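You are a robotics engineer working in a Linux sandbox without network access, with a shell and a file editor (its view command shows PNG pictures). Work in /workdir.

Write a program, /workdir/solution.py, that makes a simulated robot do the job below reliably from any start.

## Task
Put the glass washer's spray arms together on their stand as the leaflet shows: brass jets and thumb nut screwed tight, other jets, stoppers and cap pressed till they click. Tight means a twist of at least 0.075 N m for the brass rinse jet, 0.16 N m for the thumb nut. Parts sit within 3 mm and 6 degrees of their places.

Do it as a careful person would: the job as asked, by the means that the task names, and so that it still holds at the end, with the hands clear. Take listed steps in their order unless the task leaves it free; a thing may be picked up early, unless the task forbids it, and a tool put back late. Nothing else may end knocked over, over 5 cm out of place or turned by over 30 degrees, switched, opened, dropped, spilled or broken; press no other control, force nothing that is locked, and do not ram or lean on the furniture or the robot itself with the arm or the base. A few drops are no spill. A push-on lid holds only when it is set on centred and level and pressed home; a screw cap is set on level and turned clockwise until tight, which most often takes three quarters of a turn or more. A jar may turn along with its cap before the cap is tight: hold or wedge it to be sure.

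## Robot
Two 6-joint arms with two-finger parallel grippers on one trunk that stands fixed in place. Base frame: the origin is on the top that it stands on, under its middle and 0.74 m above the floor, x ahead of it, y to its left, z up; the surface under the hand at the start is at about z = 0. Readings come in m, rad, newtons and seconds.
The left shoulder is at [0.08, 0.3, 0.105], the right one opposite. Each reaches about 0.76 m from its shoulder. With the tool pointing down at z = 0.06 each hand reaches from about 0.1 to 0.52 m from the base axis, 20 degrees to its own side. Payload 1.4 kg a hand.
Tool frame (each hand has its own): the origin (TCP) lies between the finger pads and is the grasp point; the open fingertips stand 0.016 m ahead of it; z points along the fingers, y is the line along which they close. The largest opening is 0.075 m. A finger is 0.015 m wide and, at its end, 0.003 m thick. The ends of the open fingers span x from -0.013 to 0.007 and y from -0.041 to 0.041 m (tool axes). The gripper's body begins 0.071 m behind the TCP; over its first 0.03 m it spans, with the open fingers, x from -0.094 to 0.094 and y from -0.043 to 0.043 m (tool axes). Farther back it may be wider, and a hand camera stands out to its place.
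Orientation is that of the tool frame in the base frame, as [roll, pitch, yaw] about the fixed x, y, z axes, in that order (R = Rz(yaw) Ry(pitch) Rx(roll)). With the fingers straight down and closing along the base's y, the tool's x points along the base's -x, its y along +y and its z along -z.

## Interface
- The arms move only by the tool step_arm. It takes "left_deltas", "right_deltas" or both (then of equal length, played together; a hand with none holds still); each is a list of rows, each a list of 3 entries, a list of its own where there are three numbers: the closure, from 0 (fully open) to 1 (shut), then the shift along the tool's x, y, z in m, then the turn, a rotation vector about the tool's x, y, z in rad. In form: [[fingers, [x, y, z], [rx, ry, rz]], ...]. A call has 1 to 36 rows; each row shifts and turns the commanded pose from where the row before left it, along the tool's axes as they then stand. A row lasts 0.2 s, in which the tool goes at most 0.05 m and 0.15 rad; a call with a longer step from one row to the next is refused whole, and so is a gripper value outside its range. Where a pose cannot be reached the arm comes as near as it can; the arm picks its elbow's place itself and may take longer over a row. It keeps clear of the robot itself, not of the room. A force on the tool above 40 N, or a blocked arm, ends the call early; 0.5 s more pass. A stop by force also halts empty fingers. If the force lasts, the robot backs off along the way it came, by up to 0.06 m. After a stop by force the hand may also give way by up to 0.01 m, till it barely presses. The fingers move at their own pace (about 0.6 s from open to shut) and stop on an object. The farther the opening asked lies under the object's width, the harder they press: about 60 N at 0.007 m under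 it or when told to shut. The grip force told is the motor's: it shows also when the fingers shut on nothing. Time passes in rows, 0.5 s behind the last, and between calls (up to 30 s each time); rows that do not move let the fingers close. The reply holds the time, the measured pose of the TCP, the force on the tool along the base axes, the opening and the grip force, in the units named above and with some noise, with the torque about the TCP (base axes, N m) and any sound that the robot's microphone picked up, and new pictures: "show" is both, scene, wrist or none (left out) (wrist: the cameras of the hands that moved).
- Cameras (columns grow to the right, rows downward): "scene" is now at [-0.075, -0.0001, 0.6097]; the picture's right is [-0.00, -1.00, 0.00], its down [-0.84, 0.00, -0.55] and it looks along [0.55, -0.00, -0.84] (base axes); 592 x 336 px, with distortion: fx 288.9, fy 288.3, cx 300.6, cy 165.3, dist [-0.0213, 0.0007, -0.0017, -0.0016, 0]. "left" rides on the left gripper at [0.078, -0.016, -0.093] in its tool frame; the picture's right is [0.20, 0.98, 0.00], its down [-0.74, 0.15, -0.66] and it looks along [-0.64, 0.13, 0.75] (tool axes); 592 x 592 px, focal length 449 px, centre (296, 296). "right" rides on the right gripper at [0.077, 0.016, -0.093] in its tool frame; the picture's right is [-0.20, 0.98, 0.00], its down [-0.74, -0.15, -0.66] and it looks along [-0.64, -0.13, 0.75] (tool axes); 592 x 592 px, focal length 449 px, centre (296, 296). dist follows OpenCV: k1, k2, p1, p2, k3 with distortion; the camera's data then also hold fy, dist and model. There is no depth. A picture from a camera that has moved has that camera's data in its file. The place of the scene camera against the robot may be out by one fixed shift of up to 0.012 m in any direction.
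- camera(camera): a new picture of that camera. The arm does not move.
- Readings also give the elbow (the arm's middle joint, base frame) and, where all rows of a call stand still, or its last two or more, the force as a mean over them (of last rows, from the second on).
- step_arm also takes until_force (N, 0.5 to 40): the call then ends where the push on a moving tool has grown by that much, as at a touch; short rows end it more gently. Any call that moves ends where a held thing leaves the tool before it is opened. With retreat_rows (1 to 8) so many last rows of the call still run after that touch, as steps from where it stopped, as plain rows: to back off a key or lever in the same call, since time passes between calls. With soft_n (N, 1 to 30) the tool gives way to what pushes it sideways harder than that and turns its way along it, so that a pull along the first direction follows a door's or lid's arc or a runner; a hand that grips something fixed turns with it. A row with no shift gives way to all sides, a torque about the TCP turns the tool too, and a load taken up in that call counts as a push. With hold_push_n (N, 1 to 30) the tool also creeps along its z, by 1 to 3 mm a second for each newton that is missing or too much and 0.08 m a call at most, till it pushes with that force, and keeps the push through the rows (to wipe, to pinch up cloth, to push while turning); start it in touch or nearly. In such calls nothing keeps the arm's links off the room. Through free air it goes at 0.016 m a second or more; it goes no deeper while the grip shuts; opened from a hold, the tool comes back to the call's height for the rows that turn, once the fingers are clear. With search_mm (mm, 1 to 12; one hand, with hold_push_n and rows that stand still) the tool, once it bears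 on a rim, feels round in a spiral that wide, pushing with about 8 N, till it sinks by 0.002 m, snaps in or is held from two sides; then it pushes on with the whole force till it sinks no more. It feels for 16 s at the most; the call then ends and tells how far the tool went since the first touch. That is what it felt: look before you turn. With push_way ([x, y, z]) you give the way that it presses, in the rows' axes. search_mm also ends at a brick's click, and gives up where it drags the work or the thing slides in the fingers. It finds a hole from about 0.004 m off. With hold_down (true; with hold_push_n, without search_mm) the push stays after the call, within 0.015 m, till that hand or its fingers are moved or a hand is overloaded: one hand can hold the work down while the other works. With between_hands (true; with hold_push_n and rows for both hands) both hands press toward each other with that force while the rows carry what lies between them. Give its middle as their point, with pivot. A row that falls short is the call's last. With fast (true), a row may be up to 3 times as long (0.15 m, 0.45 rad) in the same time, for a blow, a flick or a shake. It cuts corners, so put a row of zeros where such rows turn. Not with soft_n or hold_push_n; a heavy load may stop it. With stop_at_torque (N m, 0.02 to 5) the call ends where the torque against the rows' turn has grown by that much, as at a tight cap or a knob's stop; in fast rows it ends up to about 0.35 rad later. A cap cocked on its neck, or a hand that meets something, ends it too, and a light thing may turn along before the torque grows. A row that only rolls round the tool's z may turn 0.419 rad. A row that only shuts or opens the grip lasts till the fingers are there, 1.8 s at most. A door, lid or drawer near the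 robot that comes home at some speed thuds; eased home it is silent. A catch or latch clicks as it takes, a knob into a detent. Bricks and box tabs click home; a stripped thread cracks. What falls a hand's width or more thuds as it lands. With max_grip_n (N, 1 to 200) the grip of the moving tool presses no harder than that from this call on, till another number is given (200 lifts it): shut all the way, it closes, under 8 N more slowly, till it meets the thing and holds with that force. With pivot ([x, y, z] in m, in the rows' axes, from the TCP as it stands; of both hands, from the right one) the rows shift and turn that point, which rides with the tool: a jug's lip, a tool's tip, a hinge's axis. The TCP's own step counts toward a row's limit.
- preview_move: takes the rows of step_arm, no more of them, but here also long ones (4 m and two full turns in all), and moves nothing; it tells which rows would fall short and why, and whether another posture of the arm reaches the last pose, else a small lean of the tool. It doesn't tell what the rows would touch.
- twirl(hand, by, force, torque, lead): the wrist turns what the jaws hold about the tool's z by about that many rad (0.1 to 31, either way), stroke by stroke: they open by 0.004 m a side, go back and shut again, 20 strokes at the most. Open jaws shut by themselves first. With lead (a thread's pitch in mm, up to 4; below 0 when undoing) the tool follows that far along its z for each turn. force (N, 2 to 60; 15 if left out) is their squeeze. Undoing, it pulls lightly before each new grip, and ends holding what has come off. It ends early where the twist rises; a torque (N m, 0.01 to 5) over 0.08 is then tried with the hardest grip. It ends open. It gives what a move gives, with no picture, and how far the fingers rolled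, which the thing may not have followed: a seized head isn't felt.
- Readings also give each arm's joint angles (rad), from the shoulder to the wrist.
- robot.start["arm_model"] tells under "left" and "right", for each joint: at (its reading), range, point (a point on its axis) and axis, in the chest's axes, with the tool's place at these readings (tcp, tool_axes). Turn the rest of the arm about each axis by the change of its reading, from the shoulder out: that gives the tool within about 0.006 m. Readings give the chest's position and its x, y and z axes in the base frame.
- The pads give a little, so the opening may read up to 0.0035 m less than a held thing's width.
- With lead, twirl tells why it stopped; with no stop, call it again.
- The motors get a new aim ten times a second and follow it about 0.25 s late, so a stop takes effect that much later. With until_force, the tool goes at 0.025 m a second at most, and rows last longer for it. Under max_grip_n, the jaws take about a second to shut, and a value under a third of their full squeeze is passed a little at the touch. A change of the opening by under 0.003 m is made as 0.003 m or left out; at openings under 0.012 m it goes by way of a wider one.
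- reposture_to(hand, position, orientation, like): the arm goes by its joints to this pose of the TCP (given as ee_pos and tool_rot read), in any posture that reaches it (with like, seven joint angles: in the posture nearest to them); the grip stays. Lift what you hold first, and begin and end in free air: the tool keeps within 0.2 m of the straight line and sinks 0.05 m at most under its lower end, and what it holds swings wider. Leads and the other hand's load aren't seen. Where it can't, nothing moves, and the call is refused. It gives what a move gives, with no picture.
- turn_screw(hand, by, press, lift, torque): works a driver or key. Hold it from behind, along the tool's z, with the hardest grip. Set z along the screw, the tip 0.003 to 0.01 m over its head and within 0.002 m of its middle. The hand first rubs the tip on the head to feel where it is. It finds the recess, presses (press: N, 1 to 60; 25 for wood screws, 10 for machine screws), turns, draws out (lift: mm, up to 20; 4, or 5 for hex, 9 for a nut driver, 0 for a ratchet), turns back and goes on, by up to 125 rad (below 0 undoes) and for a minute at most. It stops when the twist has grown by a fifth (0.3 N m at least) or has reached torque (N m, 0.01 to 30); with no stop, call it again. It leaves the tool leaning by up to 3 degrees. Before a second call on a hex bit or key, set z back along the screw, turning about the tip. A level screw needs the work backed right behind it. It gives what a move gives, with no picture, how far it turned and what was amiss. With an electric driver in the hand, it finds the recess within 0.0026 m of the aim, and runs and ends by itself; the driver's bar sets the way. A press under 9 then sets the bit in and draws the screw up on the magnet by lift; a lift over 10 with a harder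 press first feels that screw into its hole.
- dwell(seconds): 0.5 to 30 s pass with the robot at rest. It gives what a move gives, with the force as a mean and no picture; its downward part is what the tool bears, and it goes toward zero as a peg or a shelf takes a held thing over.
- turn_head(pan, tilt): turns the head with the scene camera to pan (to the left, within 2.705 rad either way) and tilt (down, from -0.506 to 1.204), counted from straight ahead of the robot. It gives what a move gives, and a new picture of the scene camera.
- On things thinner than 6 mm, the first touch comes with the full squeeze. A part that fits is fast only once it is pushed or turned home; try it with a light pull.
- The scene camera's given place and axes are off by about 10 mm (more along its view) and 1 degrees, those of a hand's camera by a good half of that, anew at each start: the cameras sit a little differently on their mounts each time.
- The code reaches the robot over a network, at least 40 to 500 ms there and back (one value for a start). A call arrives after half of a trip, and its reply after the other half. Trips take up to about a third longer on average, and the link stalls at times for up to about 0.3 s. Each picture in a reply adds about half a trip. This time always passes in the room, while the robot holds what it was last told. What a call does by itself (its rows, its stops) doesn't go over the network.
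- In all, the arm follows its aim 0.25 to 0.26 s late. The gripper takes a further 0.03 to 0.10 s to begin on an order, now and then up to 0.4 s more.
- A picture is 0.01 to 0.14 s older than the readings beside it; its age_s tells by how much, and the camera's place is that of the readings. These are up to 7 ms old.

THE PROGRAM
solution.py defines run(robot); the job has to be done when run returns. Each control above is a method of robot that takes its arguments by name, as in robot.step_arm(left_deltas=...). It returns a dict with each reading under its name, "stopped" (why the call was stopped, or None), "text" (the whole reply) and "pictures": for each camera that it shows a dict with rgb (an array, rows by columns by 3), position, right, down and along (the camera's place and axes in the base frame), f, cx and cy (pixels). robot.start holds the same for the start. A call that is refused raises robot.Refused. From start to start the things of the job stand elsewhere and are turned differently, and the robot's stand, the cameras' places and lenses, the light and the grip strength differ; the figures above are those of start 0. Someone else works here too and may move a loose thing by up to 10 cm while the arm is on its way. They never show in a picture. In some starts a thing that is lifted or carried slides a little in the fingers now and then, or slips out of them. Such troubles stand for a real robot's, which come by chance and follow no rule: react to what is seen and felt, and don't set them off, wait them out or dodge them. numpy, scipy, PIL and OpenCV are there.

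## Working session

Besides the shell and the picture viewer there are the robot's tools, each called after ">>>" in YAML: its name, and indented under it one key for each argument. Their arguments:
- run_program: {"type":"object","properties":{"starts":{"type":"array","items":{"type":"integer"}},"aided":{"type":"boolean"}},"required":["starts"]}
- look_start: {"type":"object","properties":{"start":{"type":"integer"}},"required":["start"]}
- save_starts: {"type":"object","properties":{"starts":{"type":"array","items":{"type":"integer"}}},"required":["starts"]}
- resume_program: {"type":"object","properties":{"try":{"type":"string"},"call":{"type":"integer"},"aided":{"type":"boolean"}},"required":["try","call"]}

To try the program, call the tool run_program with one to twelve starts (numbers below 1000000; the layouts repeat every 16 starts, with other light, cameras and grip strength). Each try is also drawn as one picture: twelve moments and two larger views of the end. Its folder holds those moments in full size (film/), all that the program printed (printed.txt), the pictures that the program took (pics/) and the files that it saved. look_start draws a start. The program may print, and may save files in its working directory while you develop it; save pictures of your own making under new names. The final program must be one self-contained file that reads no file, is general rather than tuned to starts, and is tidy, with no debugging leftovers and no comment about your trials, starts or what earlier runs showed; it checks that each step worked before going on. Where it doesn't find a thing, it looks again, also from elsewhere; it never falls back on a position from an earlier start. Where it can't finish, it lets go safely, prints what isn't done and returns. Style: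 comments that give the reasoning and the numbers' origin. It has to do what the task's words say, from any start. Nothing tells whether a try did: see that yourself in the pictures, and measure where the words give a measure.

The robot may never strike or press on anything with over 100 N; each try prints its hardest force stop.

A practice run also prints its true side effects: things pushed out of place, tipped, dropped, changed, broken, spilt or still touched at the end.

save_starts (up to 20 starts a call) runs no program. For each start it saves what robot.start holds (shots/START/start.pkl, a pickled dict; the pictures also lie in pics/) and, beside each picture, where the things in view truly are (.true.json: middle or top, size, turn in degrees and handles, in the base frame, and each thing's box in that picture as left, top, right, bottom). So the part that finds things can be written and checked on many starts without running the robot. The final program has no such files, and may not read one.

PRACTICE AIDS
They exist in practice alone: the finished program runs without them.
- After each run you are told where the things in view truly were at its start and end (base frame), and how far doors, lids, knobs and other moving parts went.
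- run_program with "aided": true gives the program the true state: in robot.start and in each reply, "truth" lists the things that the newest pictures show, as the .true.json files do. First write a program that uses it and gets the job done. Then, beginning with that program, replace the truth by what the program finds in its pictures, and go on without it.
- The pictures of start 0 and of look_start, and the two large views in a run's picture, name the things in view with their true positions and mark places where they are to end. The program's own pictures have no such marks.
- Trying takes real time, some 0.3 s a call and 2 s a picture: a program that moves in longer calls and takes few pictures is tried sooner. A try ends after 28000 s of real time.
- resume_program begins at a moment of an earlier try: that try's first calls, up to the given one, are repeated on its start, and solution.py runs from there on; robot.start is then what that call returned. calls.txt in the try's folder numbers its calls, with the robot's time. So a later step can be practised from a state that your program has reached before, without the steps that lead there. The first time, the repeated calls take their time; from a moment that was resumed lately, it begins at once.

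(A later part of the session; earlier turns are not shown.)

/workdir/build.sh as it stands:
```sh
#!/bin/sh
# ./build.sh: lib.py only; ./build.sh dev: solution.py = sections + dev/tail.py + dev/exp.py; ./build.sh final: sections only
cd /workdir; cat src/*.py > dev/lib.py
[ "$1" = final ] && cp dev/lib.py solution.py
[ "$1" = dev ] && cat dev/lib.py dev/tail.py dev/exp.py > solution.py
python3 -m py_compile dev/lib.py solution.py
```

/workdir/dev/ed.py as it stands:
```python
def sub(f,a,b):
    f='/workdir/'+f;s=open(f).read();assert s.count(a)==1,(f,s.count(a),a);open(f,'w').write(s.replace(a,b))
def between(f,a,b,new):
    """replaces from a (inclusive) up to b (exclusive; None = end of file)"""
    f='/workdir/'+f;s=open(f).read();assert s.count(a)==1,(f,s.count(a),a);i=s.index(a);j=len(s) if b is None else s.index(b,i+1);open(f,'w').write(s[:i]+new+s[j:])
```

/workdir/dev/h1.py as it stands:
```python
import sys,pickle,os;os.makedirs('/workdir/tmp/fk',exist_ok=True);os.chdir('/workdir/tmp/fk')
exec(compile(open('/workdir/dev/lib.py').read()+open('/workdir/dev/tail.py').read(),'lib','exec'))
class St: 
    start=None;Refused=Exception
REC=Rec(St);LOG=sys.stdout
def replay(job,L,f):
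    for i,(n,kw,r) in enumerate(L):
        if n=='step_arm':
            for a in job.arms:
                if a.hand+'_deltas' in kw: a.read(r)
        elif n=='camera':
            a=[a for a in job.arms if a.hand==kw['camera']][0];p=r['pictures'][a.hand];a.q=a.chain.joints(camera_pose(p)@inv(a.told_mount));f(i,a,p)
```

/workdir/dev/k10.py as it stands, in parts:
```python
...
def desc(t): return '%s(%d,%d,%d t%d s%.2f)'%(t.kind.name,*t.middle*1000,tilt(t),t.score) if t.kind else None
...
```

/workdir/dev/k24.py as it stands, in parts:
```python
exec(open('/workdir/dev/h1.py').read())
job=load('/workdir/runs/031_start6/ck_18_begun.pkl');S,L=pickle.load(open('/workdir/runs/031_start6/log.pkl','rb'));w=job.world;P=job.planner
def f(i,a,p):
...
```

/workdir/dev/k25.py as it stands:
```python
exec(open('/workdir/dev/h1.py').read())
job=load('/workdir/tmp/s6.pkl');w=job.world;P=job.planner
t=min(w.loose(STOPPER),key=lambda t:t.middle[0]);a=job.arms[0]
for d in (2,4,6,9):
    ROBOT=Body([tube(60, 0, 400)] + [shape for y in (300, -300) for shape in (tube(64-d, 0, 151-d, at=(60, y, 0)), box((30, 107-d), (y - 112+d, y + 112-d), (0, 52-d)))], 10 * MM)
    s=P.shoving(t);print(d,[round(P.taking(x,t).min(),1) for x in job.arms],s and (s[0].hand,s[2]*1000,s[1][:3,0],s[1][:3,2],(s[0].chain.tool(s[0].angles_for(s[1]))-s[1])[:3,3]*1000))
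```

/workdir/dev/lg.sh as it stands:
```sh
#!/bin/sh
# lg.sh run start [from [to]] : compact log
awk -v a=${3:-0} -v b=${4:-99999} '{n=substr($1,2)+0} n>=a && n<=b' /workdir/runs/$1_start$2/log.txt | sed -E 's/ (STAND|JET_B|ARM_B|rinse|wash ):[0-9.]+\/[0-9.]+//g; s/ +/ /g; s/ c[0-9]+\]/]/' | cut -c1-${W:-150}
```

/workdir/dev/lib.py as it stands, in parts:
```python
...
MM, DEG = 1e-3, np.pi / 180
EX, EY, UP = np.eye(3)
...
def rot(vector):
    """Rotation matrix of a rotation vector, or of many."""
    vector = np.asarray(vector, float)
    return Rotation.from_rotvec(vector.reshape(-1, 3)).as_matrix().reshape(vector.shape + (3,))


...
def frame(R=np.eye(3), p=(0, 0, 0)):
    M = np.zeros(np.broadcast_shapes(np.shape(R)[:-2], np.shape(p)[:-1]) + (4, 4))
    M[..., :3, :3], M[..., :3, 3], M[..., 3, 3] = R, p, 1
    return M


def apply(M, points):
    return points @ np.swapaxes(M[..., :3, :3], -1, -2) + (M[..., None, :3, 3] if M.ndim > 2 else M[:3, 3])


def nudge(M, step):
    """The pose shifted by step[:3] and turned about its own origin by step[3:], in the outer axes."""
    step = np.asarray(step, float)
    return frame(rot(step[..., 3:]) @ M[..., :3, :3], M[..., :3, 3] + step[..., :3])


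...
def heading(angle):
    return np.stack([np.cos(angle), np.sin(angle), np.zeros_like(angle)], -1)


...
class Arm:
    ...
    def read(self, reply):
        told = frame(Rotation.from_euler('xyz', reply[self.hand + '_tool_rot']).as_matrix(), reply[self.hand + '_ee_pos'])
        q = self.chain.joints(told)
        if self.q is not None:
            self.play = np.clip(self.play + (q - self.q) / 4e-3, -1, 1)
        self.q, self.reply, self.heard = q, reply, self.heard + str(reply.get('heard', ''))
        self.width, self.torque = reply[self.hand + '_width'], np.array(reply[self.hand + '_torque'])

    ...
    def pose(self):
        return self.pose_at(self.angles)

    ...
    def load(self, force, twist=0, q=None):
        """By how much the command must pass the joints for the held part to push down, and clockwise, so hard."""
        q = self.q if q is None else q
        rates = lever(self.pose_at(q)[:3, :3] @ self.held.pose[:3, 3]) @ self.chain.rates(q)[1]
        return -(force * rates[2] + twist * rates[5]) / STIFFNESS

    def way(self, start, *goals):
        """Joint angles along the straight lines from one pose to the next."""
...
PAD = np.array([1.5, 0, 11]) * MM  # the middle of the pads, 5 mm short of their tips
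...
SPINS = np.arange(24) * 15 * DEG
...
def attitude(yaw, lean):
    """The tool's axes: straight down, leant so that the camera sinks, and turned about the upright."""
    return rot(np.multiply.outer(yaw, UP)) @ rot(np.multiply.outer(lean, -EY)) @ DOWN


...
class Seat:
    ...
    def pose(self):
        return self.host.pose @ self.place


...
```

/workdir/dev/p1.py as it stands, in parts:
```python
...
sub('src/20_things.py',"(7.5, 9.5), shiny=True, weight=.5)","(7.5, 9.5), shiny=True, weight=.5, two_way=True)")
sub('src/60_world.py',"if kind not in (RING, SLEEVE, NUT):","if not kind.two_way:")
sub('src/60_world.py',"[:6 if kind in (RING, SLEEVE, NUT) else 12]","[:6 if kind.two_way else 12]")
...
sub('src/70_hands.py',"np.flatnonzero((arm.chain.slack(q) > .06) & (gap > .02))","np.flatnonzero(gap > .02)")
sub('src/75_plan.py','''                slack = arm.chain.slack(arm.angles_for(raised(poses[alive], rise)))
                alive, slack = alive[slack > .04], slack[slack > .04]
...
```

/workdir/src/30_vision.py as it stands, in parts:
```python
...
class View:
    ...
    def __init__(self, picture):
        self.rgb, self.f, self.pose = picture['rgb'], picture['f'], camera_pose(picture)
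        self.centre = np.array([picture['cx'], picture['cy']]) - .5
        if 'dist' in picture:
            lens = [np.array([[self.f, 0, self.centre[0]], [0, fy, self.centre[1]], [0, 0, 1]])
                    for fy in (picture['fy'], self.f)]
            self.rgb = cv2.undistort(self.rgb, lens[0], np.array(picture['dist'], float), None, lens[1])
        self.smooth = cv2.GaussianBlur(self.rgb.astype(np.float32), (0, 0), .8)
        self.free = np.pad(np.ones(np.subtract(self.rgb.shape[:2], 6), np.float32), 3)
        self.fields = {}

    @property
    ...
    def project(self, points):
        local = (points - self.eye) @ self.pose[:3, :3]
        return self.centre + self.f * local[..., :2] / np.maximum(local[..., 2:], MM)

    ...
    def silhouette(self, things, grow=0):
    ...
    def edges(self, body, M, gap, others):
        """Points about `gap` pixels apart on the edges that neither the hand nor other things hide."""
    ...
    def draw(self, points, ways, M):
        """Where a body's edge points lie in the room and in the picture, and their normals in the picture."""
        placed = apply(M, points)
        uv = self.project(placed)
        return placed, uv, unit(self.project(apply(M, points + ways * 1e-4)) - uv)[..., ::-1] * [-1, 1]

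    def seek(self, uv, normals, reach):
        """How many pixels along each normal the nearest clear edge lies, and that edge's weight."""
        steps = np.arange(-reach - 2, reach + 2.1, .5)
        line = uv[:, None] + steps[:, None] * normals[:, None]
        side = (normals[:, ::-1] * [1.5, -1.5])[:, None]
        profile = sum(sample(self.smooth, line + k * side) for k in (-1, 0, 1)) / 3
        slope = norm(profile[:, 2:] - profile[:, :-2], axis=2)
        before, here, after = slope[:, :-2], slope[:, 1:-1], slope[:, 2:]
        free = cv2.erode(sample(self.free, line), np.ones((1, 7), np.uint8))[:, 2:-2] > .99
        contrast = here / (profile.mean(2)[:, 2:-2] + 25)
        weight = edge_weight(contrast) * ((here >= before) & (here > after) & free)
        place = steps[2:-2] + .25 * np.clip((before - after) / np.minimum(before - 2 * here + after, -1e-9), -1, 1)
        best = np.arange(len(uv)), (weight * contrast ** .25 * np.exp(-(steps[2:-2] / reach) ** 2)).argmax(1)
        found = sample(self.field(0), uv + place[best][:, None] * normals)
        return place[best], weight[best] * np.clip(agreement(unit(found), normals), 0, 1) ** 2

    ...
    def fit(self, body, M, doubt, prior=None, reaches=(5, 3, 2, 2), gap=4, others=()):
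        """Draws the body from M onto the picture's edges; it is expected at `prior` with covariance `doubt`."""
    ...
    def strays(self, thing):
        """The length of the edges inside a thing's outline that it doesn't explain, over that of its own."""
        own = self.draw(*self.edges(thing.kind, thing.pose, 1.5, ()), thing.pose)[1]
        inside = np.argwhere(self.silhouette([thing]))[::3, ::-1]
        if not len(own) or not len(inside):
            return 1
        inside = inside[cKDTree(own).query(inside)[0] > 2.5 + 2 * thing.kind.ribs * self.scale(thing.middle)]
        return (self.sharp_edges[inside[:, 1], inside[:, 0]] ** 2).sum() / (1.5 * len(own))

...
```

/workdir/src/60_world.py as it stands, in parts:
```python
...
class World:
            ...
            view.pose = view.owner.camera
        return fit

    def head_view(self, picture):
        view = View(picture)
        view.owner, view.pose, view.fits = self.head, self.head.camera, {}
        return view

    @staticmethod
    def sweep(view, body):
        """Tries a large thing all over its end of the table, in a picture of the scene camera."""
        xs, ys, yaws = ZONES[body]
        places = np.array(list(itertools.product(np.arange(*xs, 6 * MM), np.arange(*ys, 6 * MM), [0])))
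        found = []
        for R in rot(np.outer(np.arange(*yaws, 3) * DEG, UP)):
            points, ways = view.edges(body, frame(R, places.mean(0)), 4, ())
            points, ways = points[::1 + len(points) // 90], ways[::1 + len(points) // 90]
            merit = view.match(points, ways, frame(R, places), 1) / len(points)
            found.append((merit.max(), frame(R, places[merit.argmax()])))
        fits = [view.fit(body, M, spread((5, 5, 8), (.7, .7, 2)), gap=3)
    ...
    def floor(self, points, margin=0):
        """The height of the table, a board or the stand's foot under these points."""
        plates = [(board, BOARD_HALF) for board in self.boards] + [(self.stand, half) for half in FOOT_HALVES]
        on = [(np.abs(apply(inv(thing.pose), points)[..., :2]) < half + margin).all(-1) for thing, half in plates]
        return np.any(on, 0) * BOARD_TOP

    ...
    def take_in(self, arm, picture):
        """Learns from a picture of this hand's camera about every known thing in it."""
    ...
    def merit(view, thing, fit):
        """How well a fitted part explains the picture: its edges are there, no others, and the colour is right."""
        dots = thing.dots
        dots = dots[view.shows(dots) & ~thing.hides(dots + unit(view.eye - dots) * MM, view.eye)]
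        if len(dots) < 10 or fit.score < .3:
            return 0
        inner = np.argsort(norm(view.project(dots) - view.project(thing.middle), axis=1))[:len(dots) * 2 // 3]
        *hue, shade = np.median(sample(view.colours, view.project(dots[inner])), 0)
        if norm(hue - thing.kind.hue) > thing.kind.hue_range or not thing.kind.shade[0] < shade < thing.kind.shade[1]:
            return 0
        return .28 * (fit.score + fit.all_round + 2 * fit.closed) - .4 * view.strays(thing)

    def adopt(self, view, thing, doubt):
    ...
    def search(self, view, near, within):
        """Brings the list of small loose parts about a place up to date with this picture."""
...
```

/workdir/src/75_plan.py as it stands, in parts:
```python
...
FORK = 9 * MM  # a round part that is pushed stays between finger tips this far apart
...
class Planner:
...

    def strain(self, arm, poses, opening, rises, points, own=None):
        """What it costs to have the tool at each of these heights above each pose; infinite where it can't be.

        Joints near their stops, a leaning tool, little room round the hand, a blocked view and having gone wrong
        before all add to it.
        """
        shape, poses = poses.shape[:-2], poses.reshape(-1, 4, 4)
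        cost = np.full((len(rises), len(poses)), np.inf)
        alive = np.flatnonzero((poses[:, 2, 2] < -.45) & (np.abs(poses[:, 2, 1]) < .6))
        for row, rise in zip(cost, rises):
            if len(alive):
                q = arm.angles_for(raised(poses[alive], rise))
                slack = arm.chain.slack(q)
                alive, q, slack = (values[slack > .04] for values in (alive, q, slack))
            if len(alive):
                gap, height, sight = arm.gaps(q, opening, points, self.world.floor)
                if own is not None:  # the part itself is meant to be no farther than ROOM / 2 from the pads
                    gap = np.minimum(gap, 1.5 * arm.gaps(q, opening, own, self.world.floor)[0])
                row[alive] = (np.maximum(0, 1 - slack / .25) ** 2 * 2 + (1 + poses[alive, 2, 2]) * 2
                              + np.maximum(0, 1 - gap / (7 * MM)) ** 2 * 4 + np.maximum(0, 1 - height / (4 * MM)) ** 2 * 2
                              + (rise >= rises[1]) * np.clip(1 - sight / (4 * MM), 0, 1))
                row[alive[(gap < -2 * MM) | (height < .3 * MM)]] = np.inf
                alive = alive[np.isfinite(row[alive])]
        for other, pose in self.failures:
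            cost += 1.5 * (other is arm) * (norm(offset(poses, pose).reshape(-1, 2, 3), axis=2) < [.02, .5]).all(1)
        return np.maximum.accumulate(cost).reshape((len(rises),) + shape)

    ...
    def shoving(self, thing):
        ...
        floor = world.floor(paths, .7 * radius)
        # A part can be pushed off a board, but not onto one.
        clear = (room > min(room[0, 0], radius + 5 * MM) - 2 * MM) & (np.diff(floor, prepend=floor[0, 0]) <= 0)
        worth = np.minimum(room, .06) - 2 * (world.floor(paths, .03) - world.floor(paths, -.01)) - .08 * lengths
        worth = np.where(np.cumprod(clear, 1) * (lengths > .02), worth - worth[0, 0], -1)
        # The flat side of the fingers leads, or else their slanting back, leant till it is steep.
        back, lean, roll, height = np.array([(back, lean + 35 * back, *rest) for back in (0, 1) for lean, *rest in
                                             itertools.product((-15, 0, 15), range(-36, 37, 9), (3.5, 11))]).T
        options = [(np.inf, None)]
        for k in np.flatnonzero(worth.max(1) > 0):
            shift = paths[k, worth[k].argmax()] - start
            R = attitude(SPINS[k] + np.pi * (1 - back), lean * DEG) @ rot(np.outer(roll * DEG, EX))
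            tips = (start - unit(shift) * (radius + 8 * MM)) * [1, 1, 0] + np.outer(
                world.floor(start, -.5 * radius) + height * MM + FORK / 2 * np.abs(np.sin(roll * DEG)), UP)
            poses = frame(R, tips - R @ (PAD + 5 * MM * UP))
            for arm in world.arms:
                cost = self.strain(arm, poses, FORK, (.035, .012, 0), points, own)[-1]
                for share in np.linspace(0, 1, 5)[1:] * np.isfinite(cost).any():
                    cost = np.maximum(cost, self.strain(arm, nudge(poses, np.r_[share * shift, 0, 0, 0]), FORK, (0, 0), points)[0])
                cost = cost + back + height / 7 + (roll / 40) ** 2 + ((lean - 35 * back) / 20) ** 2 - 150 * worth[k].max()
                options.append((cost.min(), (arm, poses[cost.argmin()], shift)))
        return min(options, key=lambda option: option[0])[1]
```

```bash
cd /workdir/dev && cat > /tmp/e.py <<'EOF'
import sys;sys.path.insert(0,'/workdir/dev')
from ed import *
between('src/75_plan.py',"        options = [(np.inf, None)]\n        for k in np.flatnonzero(worth.max(1) > 0):",None,'''        options = [(np.inf, None)]
        for k, arm in itertools.product(np.flatnonzero(worth.max(1) > 0), world.arms):
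            R = attitude(SPINS[k] + np.pi * (1 - back), lean * DEG) @ rot(np.outer(roll * DEG, EX))
            tips = (start - heading(SPINS[k]) * (radius + 7 * MM)) * [1, 1, 0] + np.outer(
                world.floor(start, -.5 * radius) + height * MM + FORK / 2 * np.abs(np.sin(roll * DEG)), UP)
            poses = frame(R, tips - R @ (PAD + 5 * MM * UP))
            extra = back + height / 7 + (roll / 40) ** 2 + ((lean - 35 * back) / 20) ** 2
            cost = self.strain(arm, poses, FORK, (.035, .012, 0), points, own, 4 * MM)[-1]
            for shift, gain in zip(paths[k, 1:worth[k].argmax() + 1] - start, worth[k, 1:]):
                poses, extra, cost = (values[np.isfinite(cost)] for values in (poses, extra, cost))
                if len(cost):
                    moved = nudge(poses, np.r_[shift, 0, 0, 0])
                    cost = np.maximum(cost, self.strain(arm, moved, FORK, (0, 0), points, None, 4 * MM)[0])
                    options += [((cost + extra).min() - 150 * gain, (arm, poses[(cost + extra).argmin()], shift))] * (gain > 0)
        return min(options, key=lambda option: option[0])[1]
''')
sub('src/75_plan.py',"def strain(self, arm, poses, opening, rises, points, own=None):","def strain(self, arm, poses, opening, rises, points, own=None, brush=2 * MM):")
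sub('src/75_plan.py',"before all add to it.","before all add to it. The hand may brush that deep into what is in its way.")
sub('src/75_plan.py',"(gap < -2 * MM) |","(gap < -brush) |")
sub('src/75_plan.py',"* (gain > 0)","* bool(gain > 0)")
sub('src/60_world.py','''    @staticmethod
    def merit(view, thing, fit):
        """How well a fitted part explains the picture: its edges are there, no others, and the colour is right."""
''','''    def merit(self, view, thing, fit):
        """How well a fitted part explains the picture: the colour is right, its edges are there and no others,
        and they aren't those of the furniture."""
''')
sub('src/60_world.py','''        return .28 * (fit.score + fit.all_round + 2 * fit.closed) - .4 * view.strays(thing)
''','''        if not view.furniture:
            view.furniture = cKDTree(np.vstack([view.trace(other) for other in (self.stand, *self.boards)]))
        borrowed = (view.furniture.query(view.trace(thing))[0] < 2.5).mean()
        return .28 * (fit.score + fit.all_round + 2 * fit.closed) - .4 * view.strays(thing) - .6 * max(0, borrowed - .1)
''')
sub('src/30_vision.py','''    def seek(self, uv''','''    def trace(self, thing):
        """The pixels of a thing's edges."""
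        return self.project(apply(thing.pose, self.edges(thing.kind, thing.pose, 1.5, ())[0]))

    def seek(self, uv''')
sub('src/30_vision.py',"        own = self.draw(*self.edges(thing.kind, thing.pose, 1.5, ()), thing.pose)[1]\n        inside = np.argwhere(self.silhouette([thing]))[::3, ::-1]","        own, inside = self.trace(thing), np.argwhere(self.silhouette([thing]))[::3, ::-1]")
sub('src/30_vision.py',"        self.fields = {}\n","        self.fields, self.furniture = {}, None\n")
EOF
python3 /tmp/e.py && cd /workdir && ./build.sh && sed -i 's/(2,4,6,9)/(-3,0,2,4)/' dev/k25.py && time python3 dev/k25.py; cat dev/k21.py; cat dev/k14.py
```

```text
-3 [np.float64(inf), np.float64(inf)] ('right', array([  -0., -130.,    0.]), array([-0., -1.,  0.]), array([-0.59,  0.  , -0.81]), array([ 7.98, -4.64,  1.82]))
0 [np.float64(inf), np.float64(inf)] ('right', array([  -0., -130.,    0.]), array([-0., -1.,  0.]), array([-0.59,  0.  , -0.81]), array([ 7.98, -4.64,  1.82]))
2 [np.float64(inf), np.float64(inf)] ('right', array([  -0., -130.,    0.]), array([-0., -1.,  0.]), array([-0.59,  0.  , -0.81]), array([ 7.98, -4.64,  1.82]))
4 [np.float64(inf), np.float64(inf)] ('right', array([  -0., -130.,    0.]), array([-0., -1.,  0.]), array([-0.59,  0.  , -0.81]), array([ 7.98, -4.64,  1.82]))
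exec(open('/workdir/dev/k14.py').read().split('if 1:')[0])
S=[(4,0,BRASS_JET),(4,5,BRASS_JET),(4,10,BRASS_JET),(4,9,BLUE_JET),(5,0,NUT),(5,5,NUT),(5,8,NUT),(5,9,NUT),(8,0,NUT),(8,1,NUT),(9,7,BLUE_JET),(9,11,SLEEVE),(9,16,SLEEVE),(9,17,SLEEVE)]
ims=[]
for st,n,kind in S:
    c=[c for c in C if c[:2]==(st,n) and c[3] and c[3][0] is kind and label(c)=='none'][0];w,v=get(st,n);p=c[2];t0=time.time()
    a=w.identify(v,p)[0];t1=time.time();b=w.identify(v,p,Thing(kind,frame(p=p)))[0];t2=time.time()
    unsure=w.cover*np.outer(*[[0,0,1,1,1,0]]*2)+FIT_DOUBT+spread((0,0,1.5),0)
    R=sorted(w.rough_fits(kind,v,v.project(p)),key=lambda e:-e[0]);F=[(v.find(kind,M,d+unsure,3),i,m) for i,(m,M,d) in enumerate(R)];f,i,m=max(F,key=lambda e:e[0].score-.003*e[1]);t=Thing(kind,f.pose)
    print(st,n,a.kind and desc(a),b.kind and desc(b),'%.1f %.1fs'%(t1-t0,t2-t1),'| #%d %.2f (top %.2f)'%(i,m,R[0][0]),desc(t),'%.2f %.2f %.2f str %.2f merit %.2f'%(f.score,f.all_round,f.closed,v.strays(t),w.merit(v,t,f)));ims.append(cropped(v,t,220))
cv2.imwrite('/workdir/tmp/m1.png',np.vstack([np.hstack(ims[:7]),np.hstack(ims[7:])]))
__name__='lib';exec(open('/workdir/dev/k12.py').read())
C=sum([Un(open('/workdir/tmp/cand%s.pkl'%x,'rb')).load() for x in 'AB'],[]);V={}
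def get(st,n):
    if st not in V: V.clear();V[st]=views(st)
    return W(V[st][n]),mkview(V[st][n])
def label(c):
    st,n,p,near,kind,pose,score=c
    if not near: return 'ghost'
    if kind is None: return 'none'
    tl=np.degrees(np.arccos(np.clip(pose[2,2],-1,1)));a=near[2]
    if kind.two_way: tl,a=min(tl,180-tl),min(a,180-a)
    return 'true' if kind is near[0] and abs(tl-a)<12 else 'wrong'
if 1:
    from collections import Counter
    print(Counter(map(label,C)));GG={'ghost':[],'wrong':[],'true':[],'none':[]}
    for c in C:
        st,n,p,near,kind,pose,score=c;l=label(c)
        if l=='ghost' and score<.5 or l=='wrong':
            w,v=get(st,n);t=Thing(kind,pose) if kind else Thing(near[0],frame(p=p+[0,0,1]))
            if l=='none':
                if w.in_view(v,Thing(near[0],frame(p=p*[1,1,0])))<.8: continue
                t=Thing(Body([Wire([(0,0,0),(1,0,0),(1,1,0),(0,0,1)])]),frame(p=p))
            im=cropped(v,t,128);cv2.putText(im,'%d/%d %s %.2f'%(st,n,(kind or near[0]).name[-5:],score),(2,11),0,.38,(0,255,255),1);GG[l].append(im)
    for l,ims in GG.items():
        print(l,len(ims));ims=ims[:60] or [np.zeros((128,128,3),np.uint8)];ims+=[ims[0]*0]*(-len(ims)%12);cv2.imwrite('/workdir/tmp/g_%s.png'%l,np.vstack([np.hstack(ims[i:i+12]) for i in range(0,len(ims),12)]))
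real	0m14.401s
user	0m13.909s
sys	0m2.418s
```

```bash
cd /workdir && sed -i 's/if not view.furniture:/if view.furniture is None:/' src/60_world.py && ./build.sh && cat > dev/k26.py <<'EOF'
exec(open('/workdir/dev/h1.py').read())
for run,last in (('031_start3',38),('031_start6',32),('031_start9',40),('031_start4',24)):
    job=load('/workdir/runs/%s/ck_18_begun.pkl'%run);S,L=pickle.load(open('/workdir/runs/%s/log.pkl'%run,'rb'));w=job.world
    def f(i,a,p):
        b=set(w.things);t0=time.time();v=w.take_in(a,p);w.search(v,a.pose[:3,3],1);print(run,i+19,'%.1fs'%(time.time()-t0),*['+'+desc(t) for t in w.things if t not in b],*['-'+desc(t) for t in b if t not in w.slots])
    replay(job,L[18:last],f)
EOF
python3 dev/k26.py | cut -c1-330
```

```text
031_start3 21 8.8s +thumb nut(163,-419,13 t2 s0.58) +stopper(141,-324,11 t89 s0.67) -stopper(138,-319,10 t0 s0.00) -ring(170,-422,12 t0 s0.00)
031_start3 23 6.7s +stopper(207,-370,21 t0 s0.53) +ring(-100,-429,10 t21 s0.35) -stopper(207,-371,20 t0 s0.00)
031_start3 29 4.5s +stopper(115,-210,11 t89 s0.76) -stopper(141,-324,11 t89 s0.76)
031_start3 33 11.5s
031_start3 35 8.6s
031_start3 37 6.8s
031_start6 21 5.1s +stopper(117,-337,10 t179 s0.74)
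031_start6 23 2.8s
031_start6 25 5.9s
031_start6 26 6.3s
031_start6 28 5.6s
031_start6 30 2.4s
031_start6 31 2.0s
031_start9 21 2.4s +brass jet(329,-502,17 t0 s0.59) +blue jet(174,-481,8 t0 s0.90) -brass jet(329,-502,17 t0 s0.00)
031_start9 23 0.6s
031_start9 31 2.6s +blue jet(212,22,8 t0 s0.69)
031_start9 35 5.0s
031_start9 39 6.2s +sleeve(452,113,13 t89 s0.39)
031_start4 20 3.6s +blue jet(317,-565,8 t179 s0.68) -blue jet(317,-565,8 t1 s0.00)
031_start4 21 1.4s
031_start4 23 3.6s
```

```bash
cd /workdir && tail -1 runs/027_start0/log.txt; for s in 3 4 8; do tail -1 runs/027_start$s/log.txt; done; cat > dev/k27.py <<'EOF'
import pickle,sys,re,numpy as np,collections
S,L=pickle.load(open('/workdir/runs/%s/log.pkl'%sys.argv[1],'rb'));t=0;C=collections.defaultdict(lambda:[0,0,0])
for n,k,r in L:
    if 'time' not in r: C[n][0]+=1;continue
    rows=k.get('left_deltas') or k.get('right_deltas') or [];d=sum(np.linalg.norm(x[1]) for x in rows);a=sum(np.linalg.norm(x[2]) for x in rows)
    key=n if not rows else 'grip' if 'max_grip_n' in k else 'fast' if k.get('fast') else 'long' if d>.1 else 'turn' if a>.3 else 'short' if d>.015 else 'tiny'
    C[key][0]+=1;C[key][1]+=r['time']-t;C[key][2]+=.2*len(rows);t=r['time']
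for k,v in C.items(): print(k,v[0],'%.0f s, rows %.0f s'%(v[1],v[2]))
EOF
python3 dev/k27.py 027_start0; grep -E "plan|home|placed" runs/027_start0/log.txt | awk '{print $1,$2,$3,$4,$5,$6}' | tr '\n' ';' | cut -c1-2500
```

```text
[659 1835s c295] end
[287 957s c389] end
[291 873s c414] end
[281 773s c326] end
long 90 610 s, rows 358 s
turn_head 3 4 s, rows 0 s
camera 126 0 s, rows 0 s
turn 64 323 s, rows 273 s
short 127 415 s, rows 205 s
tiny 92 151 s, rows 85 s
grip 122 178 s, rows 52 s
fast 34 152 s, rows 129 s
reposture_to 1 1 s, rows 0 s
[18 60s c29] plan ring(365,136,12 t0;[39 123s c34] placed z 26.7;[39 123s c36] plan wash arm(325,341,26;[62 178s c43] placed z 37.6;[62 178s c47] plan blue jet(446,-368,16;[78 218s c51] placed z 56.4;[78 218s c53] plan blue jet(408,-496,16;[94 254s c57] placed z 56.2;[94 254s c59] plan blue jet(241,-375,15;[108 290s c65] placed z 56.2;[108 290s c66] plan blue jet(255,-318,16;[122 325s c73] placed z 56.0;[122 325s c74] plan orange jet(300,-539,8;[136 362s c82] placed z 56.7;[136 362s c83] plan orange jet(259,-450,16;[152 401s c89] placed z 56.0;[152 401s c90] plan stopper(351,-469,18 t0;[166 436s c96] placed z 47.0;[166 436s c98] plan stopper(415,-423,18 t0;[183 476s c103] placed z 46.5;[183 476s c106] plan sleeve(442,263,19 t0;[187 493s c114] plan sleeve(359,300,19 t0;[202 533s c119] placed z 63.5;[202 533s c121] plan ring(273,382,12 t0;[224 586s c128] placed z 85.5;[224 586s c130] plan rinse arm(264,220,19;[226 596s c137] plan rinse arm(264,220,19;[243 641s c144] placed z 95.0;[243 641s c147] plan brass jet(256,-409,17;[257 681s c152] placed z 114.4;[290 788s c156] home brass jet(374,-105,119;[290 788s c157] plan brass jet(259,-522,16;[306 830s c162] placed z 114.4;[338 933s c166] home brass jet(256,-103,121;[338 933s c167] plan brass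 jet(311,-413,16;[356 977s c173] placed z 113.3;[402 1109s c176] home brass jet(429,-106,119;[402 1109s c178] plan brass jet(291,-339,16;[426 1170s c187] placed z 116.1;[463 1283s c192] home brass jet(202,-102,122;[463 1283s c193] plan ring(327,193,13 t0;[482 1333s c202] placed z 113.4;[482 1333s c203] plan thumb nut(504,445,10;[506 1406s c232] plan thumb nut(155,-375,19;[519 1456s c263] plan thumb nut(157,-373,12;[539 1508s c270] placed z 129.4;[600 1712s c275] home thumb nut(315,-105,131;[600 1712s c276] plan red cap(378,-274,11;[615 1750s c286] placed z 139.0;
```

>>> run_program:
  starts: [3,6,4,8]

```text
start 3: the program ran to its end; ended at 2064 s after 711 calls; force stops 0; side effects: none; picture: runs/032_start3/film.png
truly, at the start (base frame, m): spray arm stand middle [0.325, -0.105, 0.074], turned -90.0 degrees; bearing ring middle [0.357, 0.368, 0.013], turned -112.0 degrees; bearing ring middle [0.303, 0.186, 0.013], turned -114.0 degrees; bearing ring middle [0.37, 0.089, 0.005], turned -126.0 degrees; spacer sleeve middle [0.45, 0.187, 0.019], turned -8.0 degrees; wash arm middle [0.325, 0.335, 0.032], turned 0.0 degrees; rinse arm middle [0.278, 0.209, 0.023], turned -53.0 degrees; drive jet middle [0.264, -0.525, 0.017], turned -55.0 degrees; wash jet middle [0.526, -0.465, 0.009], turned -88.0 degrees; wash jet middle [0.434, -0.526, 0.017], turned 121.0 degrees; wash jet middle [0.369, -0.394, 0.017], turned -7.0 degrees; wash jet middle [0.291, -0.39, 0.017], turned 87.0 degrees; drive jet middle [0.25, -0.308, 0.017], turned 10.0 degrees; end stopper middle [0.155, -0.325, 0.011], turned 80.0 degrees; end stopper middle [0.22, -0.37, 0.021], turned -90.0 degrees; brass rinse jet middle [0.292, -0.31, 0.017], turned -90.0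 degrees
truly, at the end (base frame, m): spray arm stand middle [0.325, -0.105, 0.074], turned -90.0 degrees; bearing ring middle [0.325, -0.105, 0.119], turned 142.0 degrees; bearing ring middle [0.325, -0.104, 0.092], turned 114.0 degrees; spacer sleeve middle [0.325, -0.105, 0.076], turned -176.0 degrees; wash arm middle [0.325, -0.105, 0.053], turned -90.0 degrees; rinse arm middle [0.324, -0.105, 0.109], turned -90.0 degrees; drive jet middle [0.326, -0.001, 0.066], turned 155.0 degrees; wash jet middle [0.325, -0.027, 0.066], turned -53.0 degrees; wash jet middle [0.325, -0.053, 0.066], turned -38.0 degrees; wash jet middle [0.324, -0.183, 0.066], turned 175.0 degrees; wash jet middle [0.325, -0.157, 0.066], turned 107.0 degrees; drive jet middle [0.324, -0.209, 0.066], turned -87.0 degrees; end stopper middle [0.326, 0.025, 0.059], turned 45.0 degrees; end stopper middle [0.324, -0.235, 0.059], turned -159.0 degrees; brass rinse jet middle [0.266, -0.104, 0.121], turned 59.0 degrees; brass rinse jet middle [0.436, -0.106, 0.121], turned -165.0 degrees
All parts are in place, clicked in or screwed tight.

start 6: the program ran to its end; ended at 2317 s after 652 calls; force stops 0; side effects: none; picture: runs/032_start6/film.png
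truly, at the start (base frame, m): spray arm stand middle [0.25, -0.108, 0.074], turned -89.0 degrees; bearing ring middle [0.432, 0.304, 0.013], turned -147.0 degrees; bearing ring middle [0.289, 0.134, 0.013], turned 22.0 degrees; bearing ring middle [0.347, 0.126, 0.011], turned -31.0 degrees; spacer sleeve middle [0.18, 0.17, 0.019], turned 21.0 degrees; wash arm middle [0.312, 0.34, 0.032], turned 2.0 degrees; rinse arm middle [0.315, 0.25, 0.031], turned -88.0 degrees; drive jet middle [0.436, -0.544, 0.009], turned -179.0 degrees; wash jet middle [0.352, -0.475, 0.017], turned -42.0 degrees; wash jet middle [0.33, -0.564, 0.009], turned -166.0 degrees; wash jet middle [0.366, -0.354, 0.017], turned 3.0 degrees; wash jet middle [0.252, -0.357, 0.017], turned 9.0 degrees; drive jet middle [0.337, -0.403, 0.017], turned -151.0 degrees; end stopper middle [0.194, -0.287, 0.019], turned -41.0 degrees; brass rinse jet middle [0.331, -0.325, 0.017], turned -170.0 degrees; brass rinse jet middle [0.254, -0.457, 0.017], turned -110.0 degrees
truly, at the end (base frame, m): spray arm stand middle [0.251, -0.108, 0.074], turned -89.0 degrees; bearing ring middle [0.432, 0.304, 0.013], turned -147.0 degrees; bearing ring middle [0.288, 0.134, 0.013], turned 22.0 degrees; spacer sleeve middle [0.179, 0.17, 0.019], turned 21.0 degrees; wash arm middle [0.251, -0.107, 0.053], turned -89.0 degrees; rinse arm middle [0.315, 0.25, 0.031], turned -88.0 degrees; drive jet middle [0.249, -0.003, 0.066], turned 44.0 degrees; wash jet middle [0.25, -0.055, 0.066], turned 140.0 degrees; wash jet middle [0.249, -0.029, 0.066], turned 70.0 degrees; wash jet middle [0.252, -0.159, 0.066], turned 3.0 degrees; wash jet middle [0.252, -0.185, 0.066], turned 93.0 degrees; drive jet middle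 [0.252, -0.211, 0.066], turned 93.0 degrees; end stopper middle [0.123, -0.362, 0.011], turned -73.0 degrees; end stopper middle [0.253, -0.237, 0.059], turned 152.0 degrees; brass rinse jet middle [0.331, -0.325, 0.017], turned -170.0 degrees; brass rinse jet middle [0.254, -0.457, 0.017], turned -110.0 degrees
Not finished: right hand out of reach, approached as far as the arm can. Not in place: 2 ring, 1 sleeve, 1 rinse arm, 1 stopper, 4 brass jet, 1 thumb nut, 1 red cap.

start 4: the program ran to its end; ended at 2464 s after 927 calls; force stops 0; side effects: none; picture: runs/032_start4/film.png
truly, at the start (base frame, m): spray arm stand middle [0.325, -0.105, 0.074], turned -90.0 degrees; bearing ring middle [0.169, 0.237, 0.013], turned -79.0 degrees; bearing ring middle [0.445, 0.079, 0.005], turned 20.0 degrees; bearing ring middle [0.277, 0.082, 0.005], turned 18.0 degrees; spacer sleeve middle [0.433, 0.145, 0.019], turned -38.0 degrees; wash arm middle [0.317, 0.339, 0.032], turned -1.0 degrees; rinse arm middle [0.315, 0.249, 0.031], turned -91.0 degrees; drive jet middle [0.496, -0.381, 0.009], turned 78.0 degrees; wash jet middle [0.318, -0.569, 0.009], turned 155.0 degrees; wash jet middle [0.502, -0.481, 0.009], turned 93.0 degrees; wash jet middle [0.343, -0.316, 0.017], turned 159.0 degrees; wash jet middle [0.33, -0.363, 0.017], turned 112.0 degrees; drive jet middle [0.331, -0.404, 0.017], turned -50.0 degrees; end stopper middle [0.211, -0.471, 0.019], turned -118.0 degrees; end stopper middle [0.182, -0.41, 0.019], turned 36.0 degrees; brass rinse jet middle [0.28, -0.404, 0.017], turned -27.0 degrees
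truly, at the end (base frame, m): spray arm stand middle [0.361, -0.053, 0.074], turned -89.0 degrees; wash arm middle [0.361, -0.052, 0.053], turned -89.0 degrees; rinse arm middle [0.36, -0.053, 0.109], turned -90.0 degrees; drive jet middle [0.359, 0.052, 0.066], turned 72.0 degrees; wash jet middle [0.362, -0.13, 0.066], turned 136.0 degrees; wash jet middle [0.359, 0.026, 0.066], turned 41.0 degrees; wash jet middle [0.361, -0.104, 0.066], turned 160.0 degrees; wash jet middle [0.36, 0.0, 0.066], turned -101.0 degrees; drive jet middle [0.362, -0.156, 0.066], turned -72.0 degrees; end stopper middle [0.358, 0.078, 0.059], turned 25.0 degrees; end stopper middle [0.363, -0.182, 0.059], turned 16.0 degrees; brass rinse jet middle [0.302, -0.053, 0.121], turned 59.0 degrees; brass rinse jet middle [0.418, -0.052, 0.121], turned -150.0 degrees; brass rinse jet middle [0.472, -0.052, 0.121], turned -90.0 degrees; brass rinse jet middle [0.248, -0.053, 0.121], turned 13.0 degrees; thumb nut middle [0.361, -0.053, 0.131], turned 71.0 degrees
All parts are in place, clicked in or screwed tight.

start 8: the program ran to its end; ended at 1984 s after 684 calls; force stops 0; side effects: none; picture: runs/032_start8/film.png
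truly, at the start (base frame, m): spray arm stand middle [0.34, -0.123, 0.074], turned 90.0 degrees; bearing ring middle [0.216, 0.222, 0.013], turned 75.0 degrees; bearing ring middle [0.315, 0.112, 0.013], turned 163.0 degrees; bearing ring middle [0.303, 0.162, 0.013], turned -98.0 degrees; spacer sleeve middle [0.406, 0.344, 0.016], turned 103.0 degrees; wash arm middle [0.325, 0.285, 0.032], turned 0.0 degrees; rinse arm middle [0.325, 0.195, 0.031], turned -90.0 degrees; drive jet middle [0.389, -0.352, 0.017], turned -61.0 degrees; wash jet middle [0.415, -0.534, 0.017], turned -44.0 degrees; wash jet middle [0.201, -0.455, 0.017], turned -85.0 degrees; wash jet middle [0.333, -0.36, 0.017], turned -54.0 degrees; wash jet middle [0.273, -0.44, 0.017], turned 179.0 degrees; drive jet middle [0.27, -0.402, 0.017], turned 66.0 degrees; end stopper middle [0.128, -0.568, 0.011], turned -63.0 degrees; end stopper middle [0.196, -0.498, 0.019], turned -131.0 degrees; brass rinse jet middle [0.349, -0.414, 0.017], turned 3.0 degrees
truly, at the end (base frame, m): spray arm stand middle [0.34, -0.123, 0.074], turned 90.0 degrees; bearing ring middle [0.34, -0.123, 0.092], turned 105.0 degrees; bearing ring middle [0.34, -0.123, 0.119], turned -111.0 degrees; spacer sleeve middle [0.34, -0.123, 0.076], turned -177.0 degrees; wash arm middle [0.34, -0.123, 0.053], turned -89.0 degrees; rinse arm middle [0.339, -0.123, 0.109], turned -90.0 degrees; drive jet middle [0.339, -0.019, 0.066], turned 111.0 degrees; wash jet middle [0.34, -0.175, 0.066], turned -141.0 degrees; wash jet middle [0.341, -0.201, 0.066], turned 163.0 degrees; wash jet middle [0.339, -0.045, 0.066], turned 89.0 degrees; wash jet middle [0.339, -0.071, 0.066], turned -69.0 degrees; drive jet middle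 [0.341, -0.227, 0.066], turned 66.0 degrees; end stopper middle [0.341, -0.253, 0.059], turned 24.0 degrees; end stopper middle [0.338, 0.007, 0.059], turned -48.0 degrees; brass rinse jet middle [0.451, -0.123, 0.121], turned 5.0 degrees; brass rinse jet middle [0.281, -0.123, 0.121], turned -143.0 degrees
All parts are in place, clicked in or screwed tight.
```

```bash
cd /workdir; paste - - < tmp/load.txt | awk 'NR%5==1{print $1,$2}' | tr '\n' ';'; echo; for s in 3 4 8 6; do echo "-- $s $(tail -1 runs/032_start$s/log.txt)"; W=140 dev/lg.sh 032 $s | grep -E "SETB|>>|STOP|shove" | grep -v "heard snap" | awk '{k=$3 $4 $5 $6 $7 $8; if(c[k]++<3) print}'; done
```

```text
17:19:10 0.46;17:29:10 0.55;17:39:10 0.31;17:49:10 0.84;17:59:10 0.51;18:09:10 0.43;18:19:10 1.01;18:29:10 0.00;
-- 3 [711 2063s c353] end
[57 190s] SETBACK the wash arm is caught above its place
[139 404s] SETBACK the blue jet does not go on
[154 436s] SETBACK the blue jet lies otherwise
[229 637s] SETBACK the stopper does not click
[237 655s] SETBACK the stopper does not go on
[255 701s] SETBACK the stopper lies otherwise
[256 701s] shove right [ 0. 90. 0.] [0. 1. 0.] [-0.45 0. -0.89]
[261 736s] shoved [ 0.8 0.6 -0.2 0.1 -0.2 -0.2]
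[263 739s] SETBACK the stopper is hard to get at
-- 4 [927 2464s c474] end
[82 280s] SETBACK the blue jet lies otherwise
[120 367s] SETBACK the blue jet lies otherwise
[259 713s] SETBACK the orange jet lies otherwise
[322 886s] SETBACK the stopper does not click
[353 958s] SETBACK no sleeve lies there
[580 1545s] SETBACK the brass jet does not go on
[786 2086s] SETBACK no hold on a thumb nut will do
-- 8 [684 1984s c468] end
[74 245s] SETBACK no blue jet lies there
[175 466s] SETBACK no stopper lies there
[180 496s] SETBACK no stopper lies there
[226 640s] SETBACK no sleeve lies there
[236 707s] STOPPED step_arm stopped in row 11 (left hand): the held thing left the tool; the commanded pose is now the measured one
[237 708s] SETBACK stopped in row 11 (left hand): the held thing left the tool; the commanded pose is now the measured one
[244 745s] SETBACK the sleeve lies otherwise
[270 823s] SETBACK no ring lies there
[273 838s] SETBACK no ring lies there
-- 6 [642 2317s c978] end
[20 103s] SETBACK no ring lies there
[25 132s] SETBACK the fingers missed the ring
[31 160s] SETBACK the ring lies otherwise
[76 305s] SETBACK the wash arm does not go on
[95 344s] SETBACK the wash arm does not go on
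[114 381s] SETBACK the wash arm does not go on
[251 763s] SETBACK the blue jet does not go on
[261 785s] SETBACK the blue jet does not go on
[268 799s] SETBACK the blue jet does not go on
[298 892s] SETBACK no way is clear
[311 944s] SETBACK no way is clear
[367 1121s] SETBACK the orange jet lies otherwise
[437 1368s] SETBACK the fingers missed the stopper
[443 1405s] SETBACK no stopper lies there
[444 1405s] shove right [ -0. -130. 0.] [-0. -1. 0.] [-0.59 0. -0.81]
[447 1441s] STOPPED step_arm stopped in row 29 (right hand): the arm was blocked (arm near the robot's body); the commanded pose is now the 
[448 1442s] SETBACK stopped in row 29 (right hand): the arm was blocked (arm near the robot's body); the commanded pose is now the measured 
[449 1442s] shove right [ -0. -130. 0.] [-0. -1. 0.] [-0.59 0. -0.81]
[454 1470s] shoved [-0.8 -0.3 2.1 -0.3 -0.3 -1.2]
[456 1474s] SETBACK the stopper is hard to get at
[461 1502s] SETBACK the stopper lies otherwise
[466 1538s] SETBACK no stopper lies there
[472 1571s] SETBACK the stopper lies otherwise
[477 1608s] SETBACK no stopper lies there
[483 1640s] SETBACK the stopper lies otherwise
[495 1710s] shove right [-35. 20. 0.] [-0.87 0.5 0. ] [ 0. 0. -1.]
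[500 1758s] shoved [-0.3 1.1 0.2 0. 0.2 -0.7]
[502 1761s] SETBACK the stopper is hard to get at
[515 1811s] SETBACK no way is clear
[545 1916s] SETBACK the fingers missed the stopper
[586 2071s] shove right [ -0. -100. 0.] [-0. -1. 0.] [-0.59 0. -0.81]
[587 2084s] >> right hand out of reach, approached as far as the arm can row 11 (row 11: the arm would meet the robot's body; short by 0.009
[588 2085s] SETBACK right hand out of reach, approached as far as the arm can
[589 2085s] shove right [ 36. 135. 0.] [0.26 0.97 0. ] [-0.44 0.12 -0.89]
[590 2100s] >> right hand out of reach, approached as far as the arm can row 22 (row 22: the arm would meet the robot's body; short by 0.001
[590 2100s] SETBACK right hand out of reach, approached as far as the arm can
[591 2100s] shove right [ -0. -100. 0.] [-0. -1. 0.] [-0.59 0. -0.81]
[592 2111s] >> right hand out of reach, approached as far as the arm can row 1 (row 1: the arm would meet the robot's body; short by 0.008 m
[592 2111s] SETBACK right hand out of reach, approached as far as the arm can
[593 2111s] shove right [ 36. 135. 0.] [0.26 0.97 0. ] [-0.44 0.12 -0.89]
[595 2121s] shove right [ 36. 135. 0.] [0.26 0.97 0. ] [-0.44 0.12 -0.89]
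[597 2131s] shove right [ -0. -100. 0.] [-0. -1. 0.] [-0.59 0. -0.81]
```

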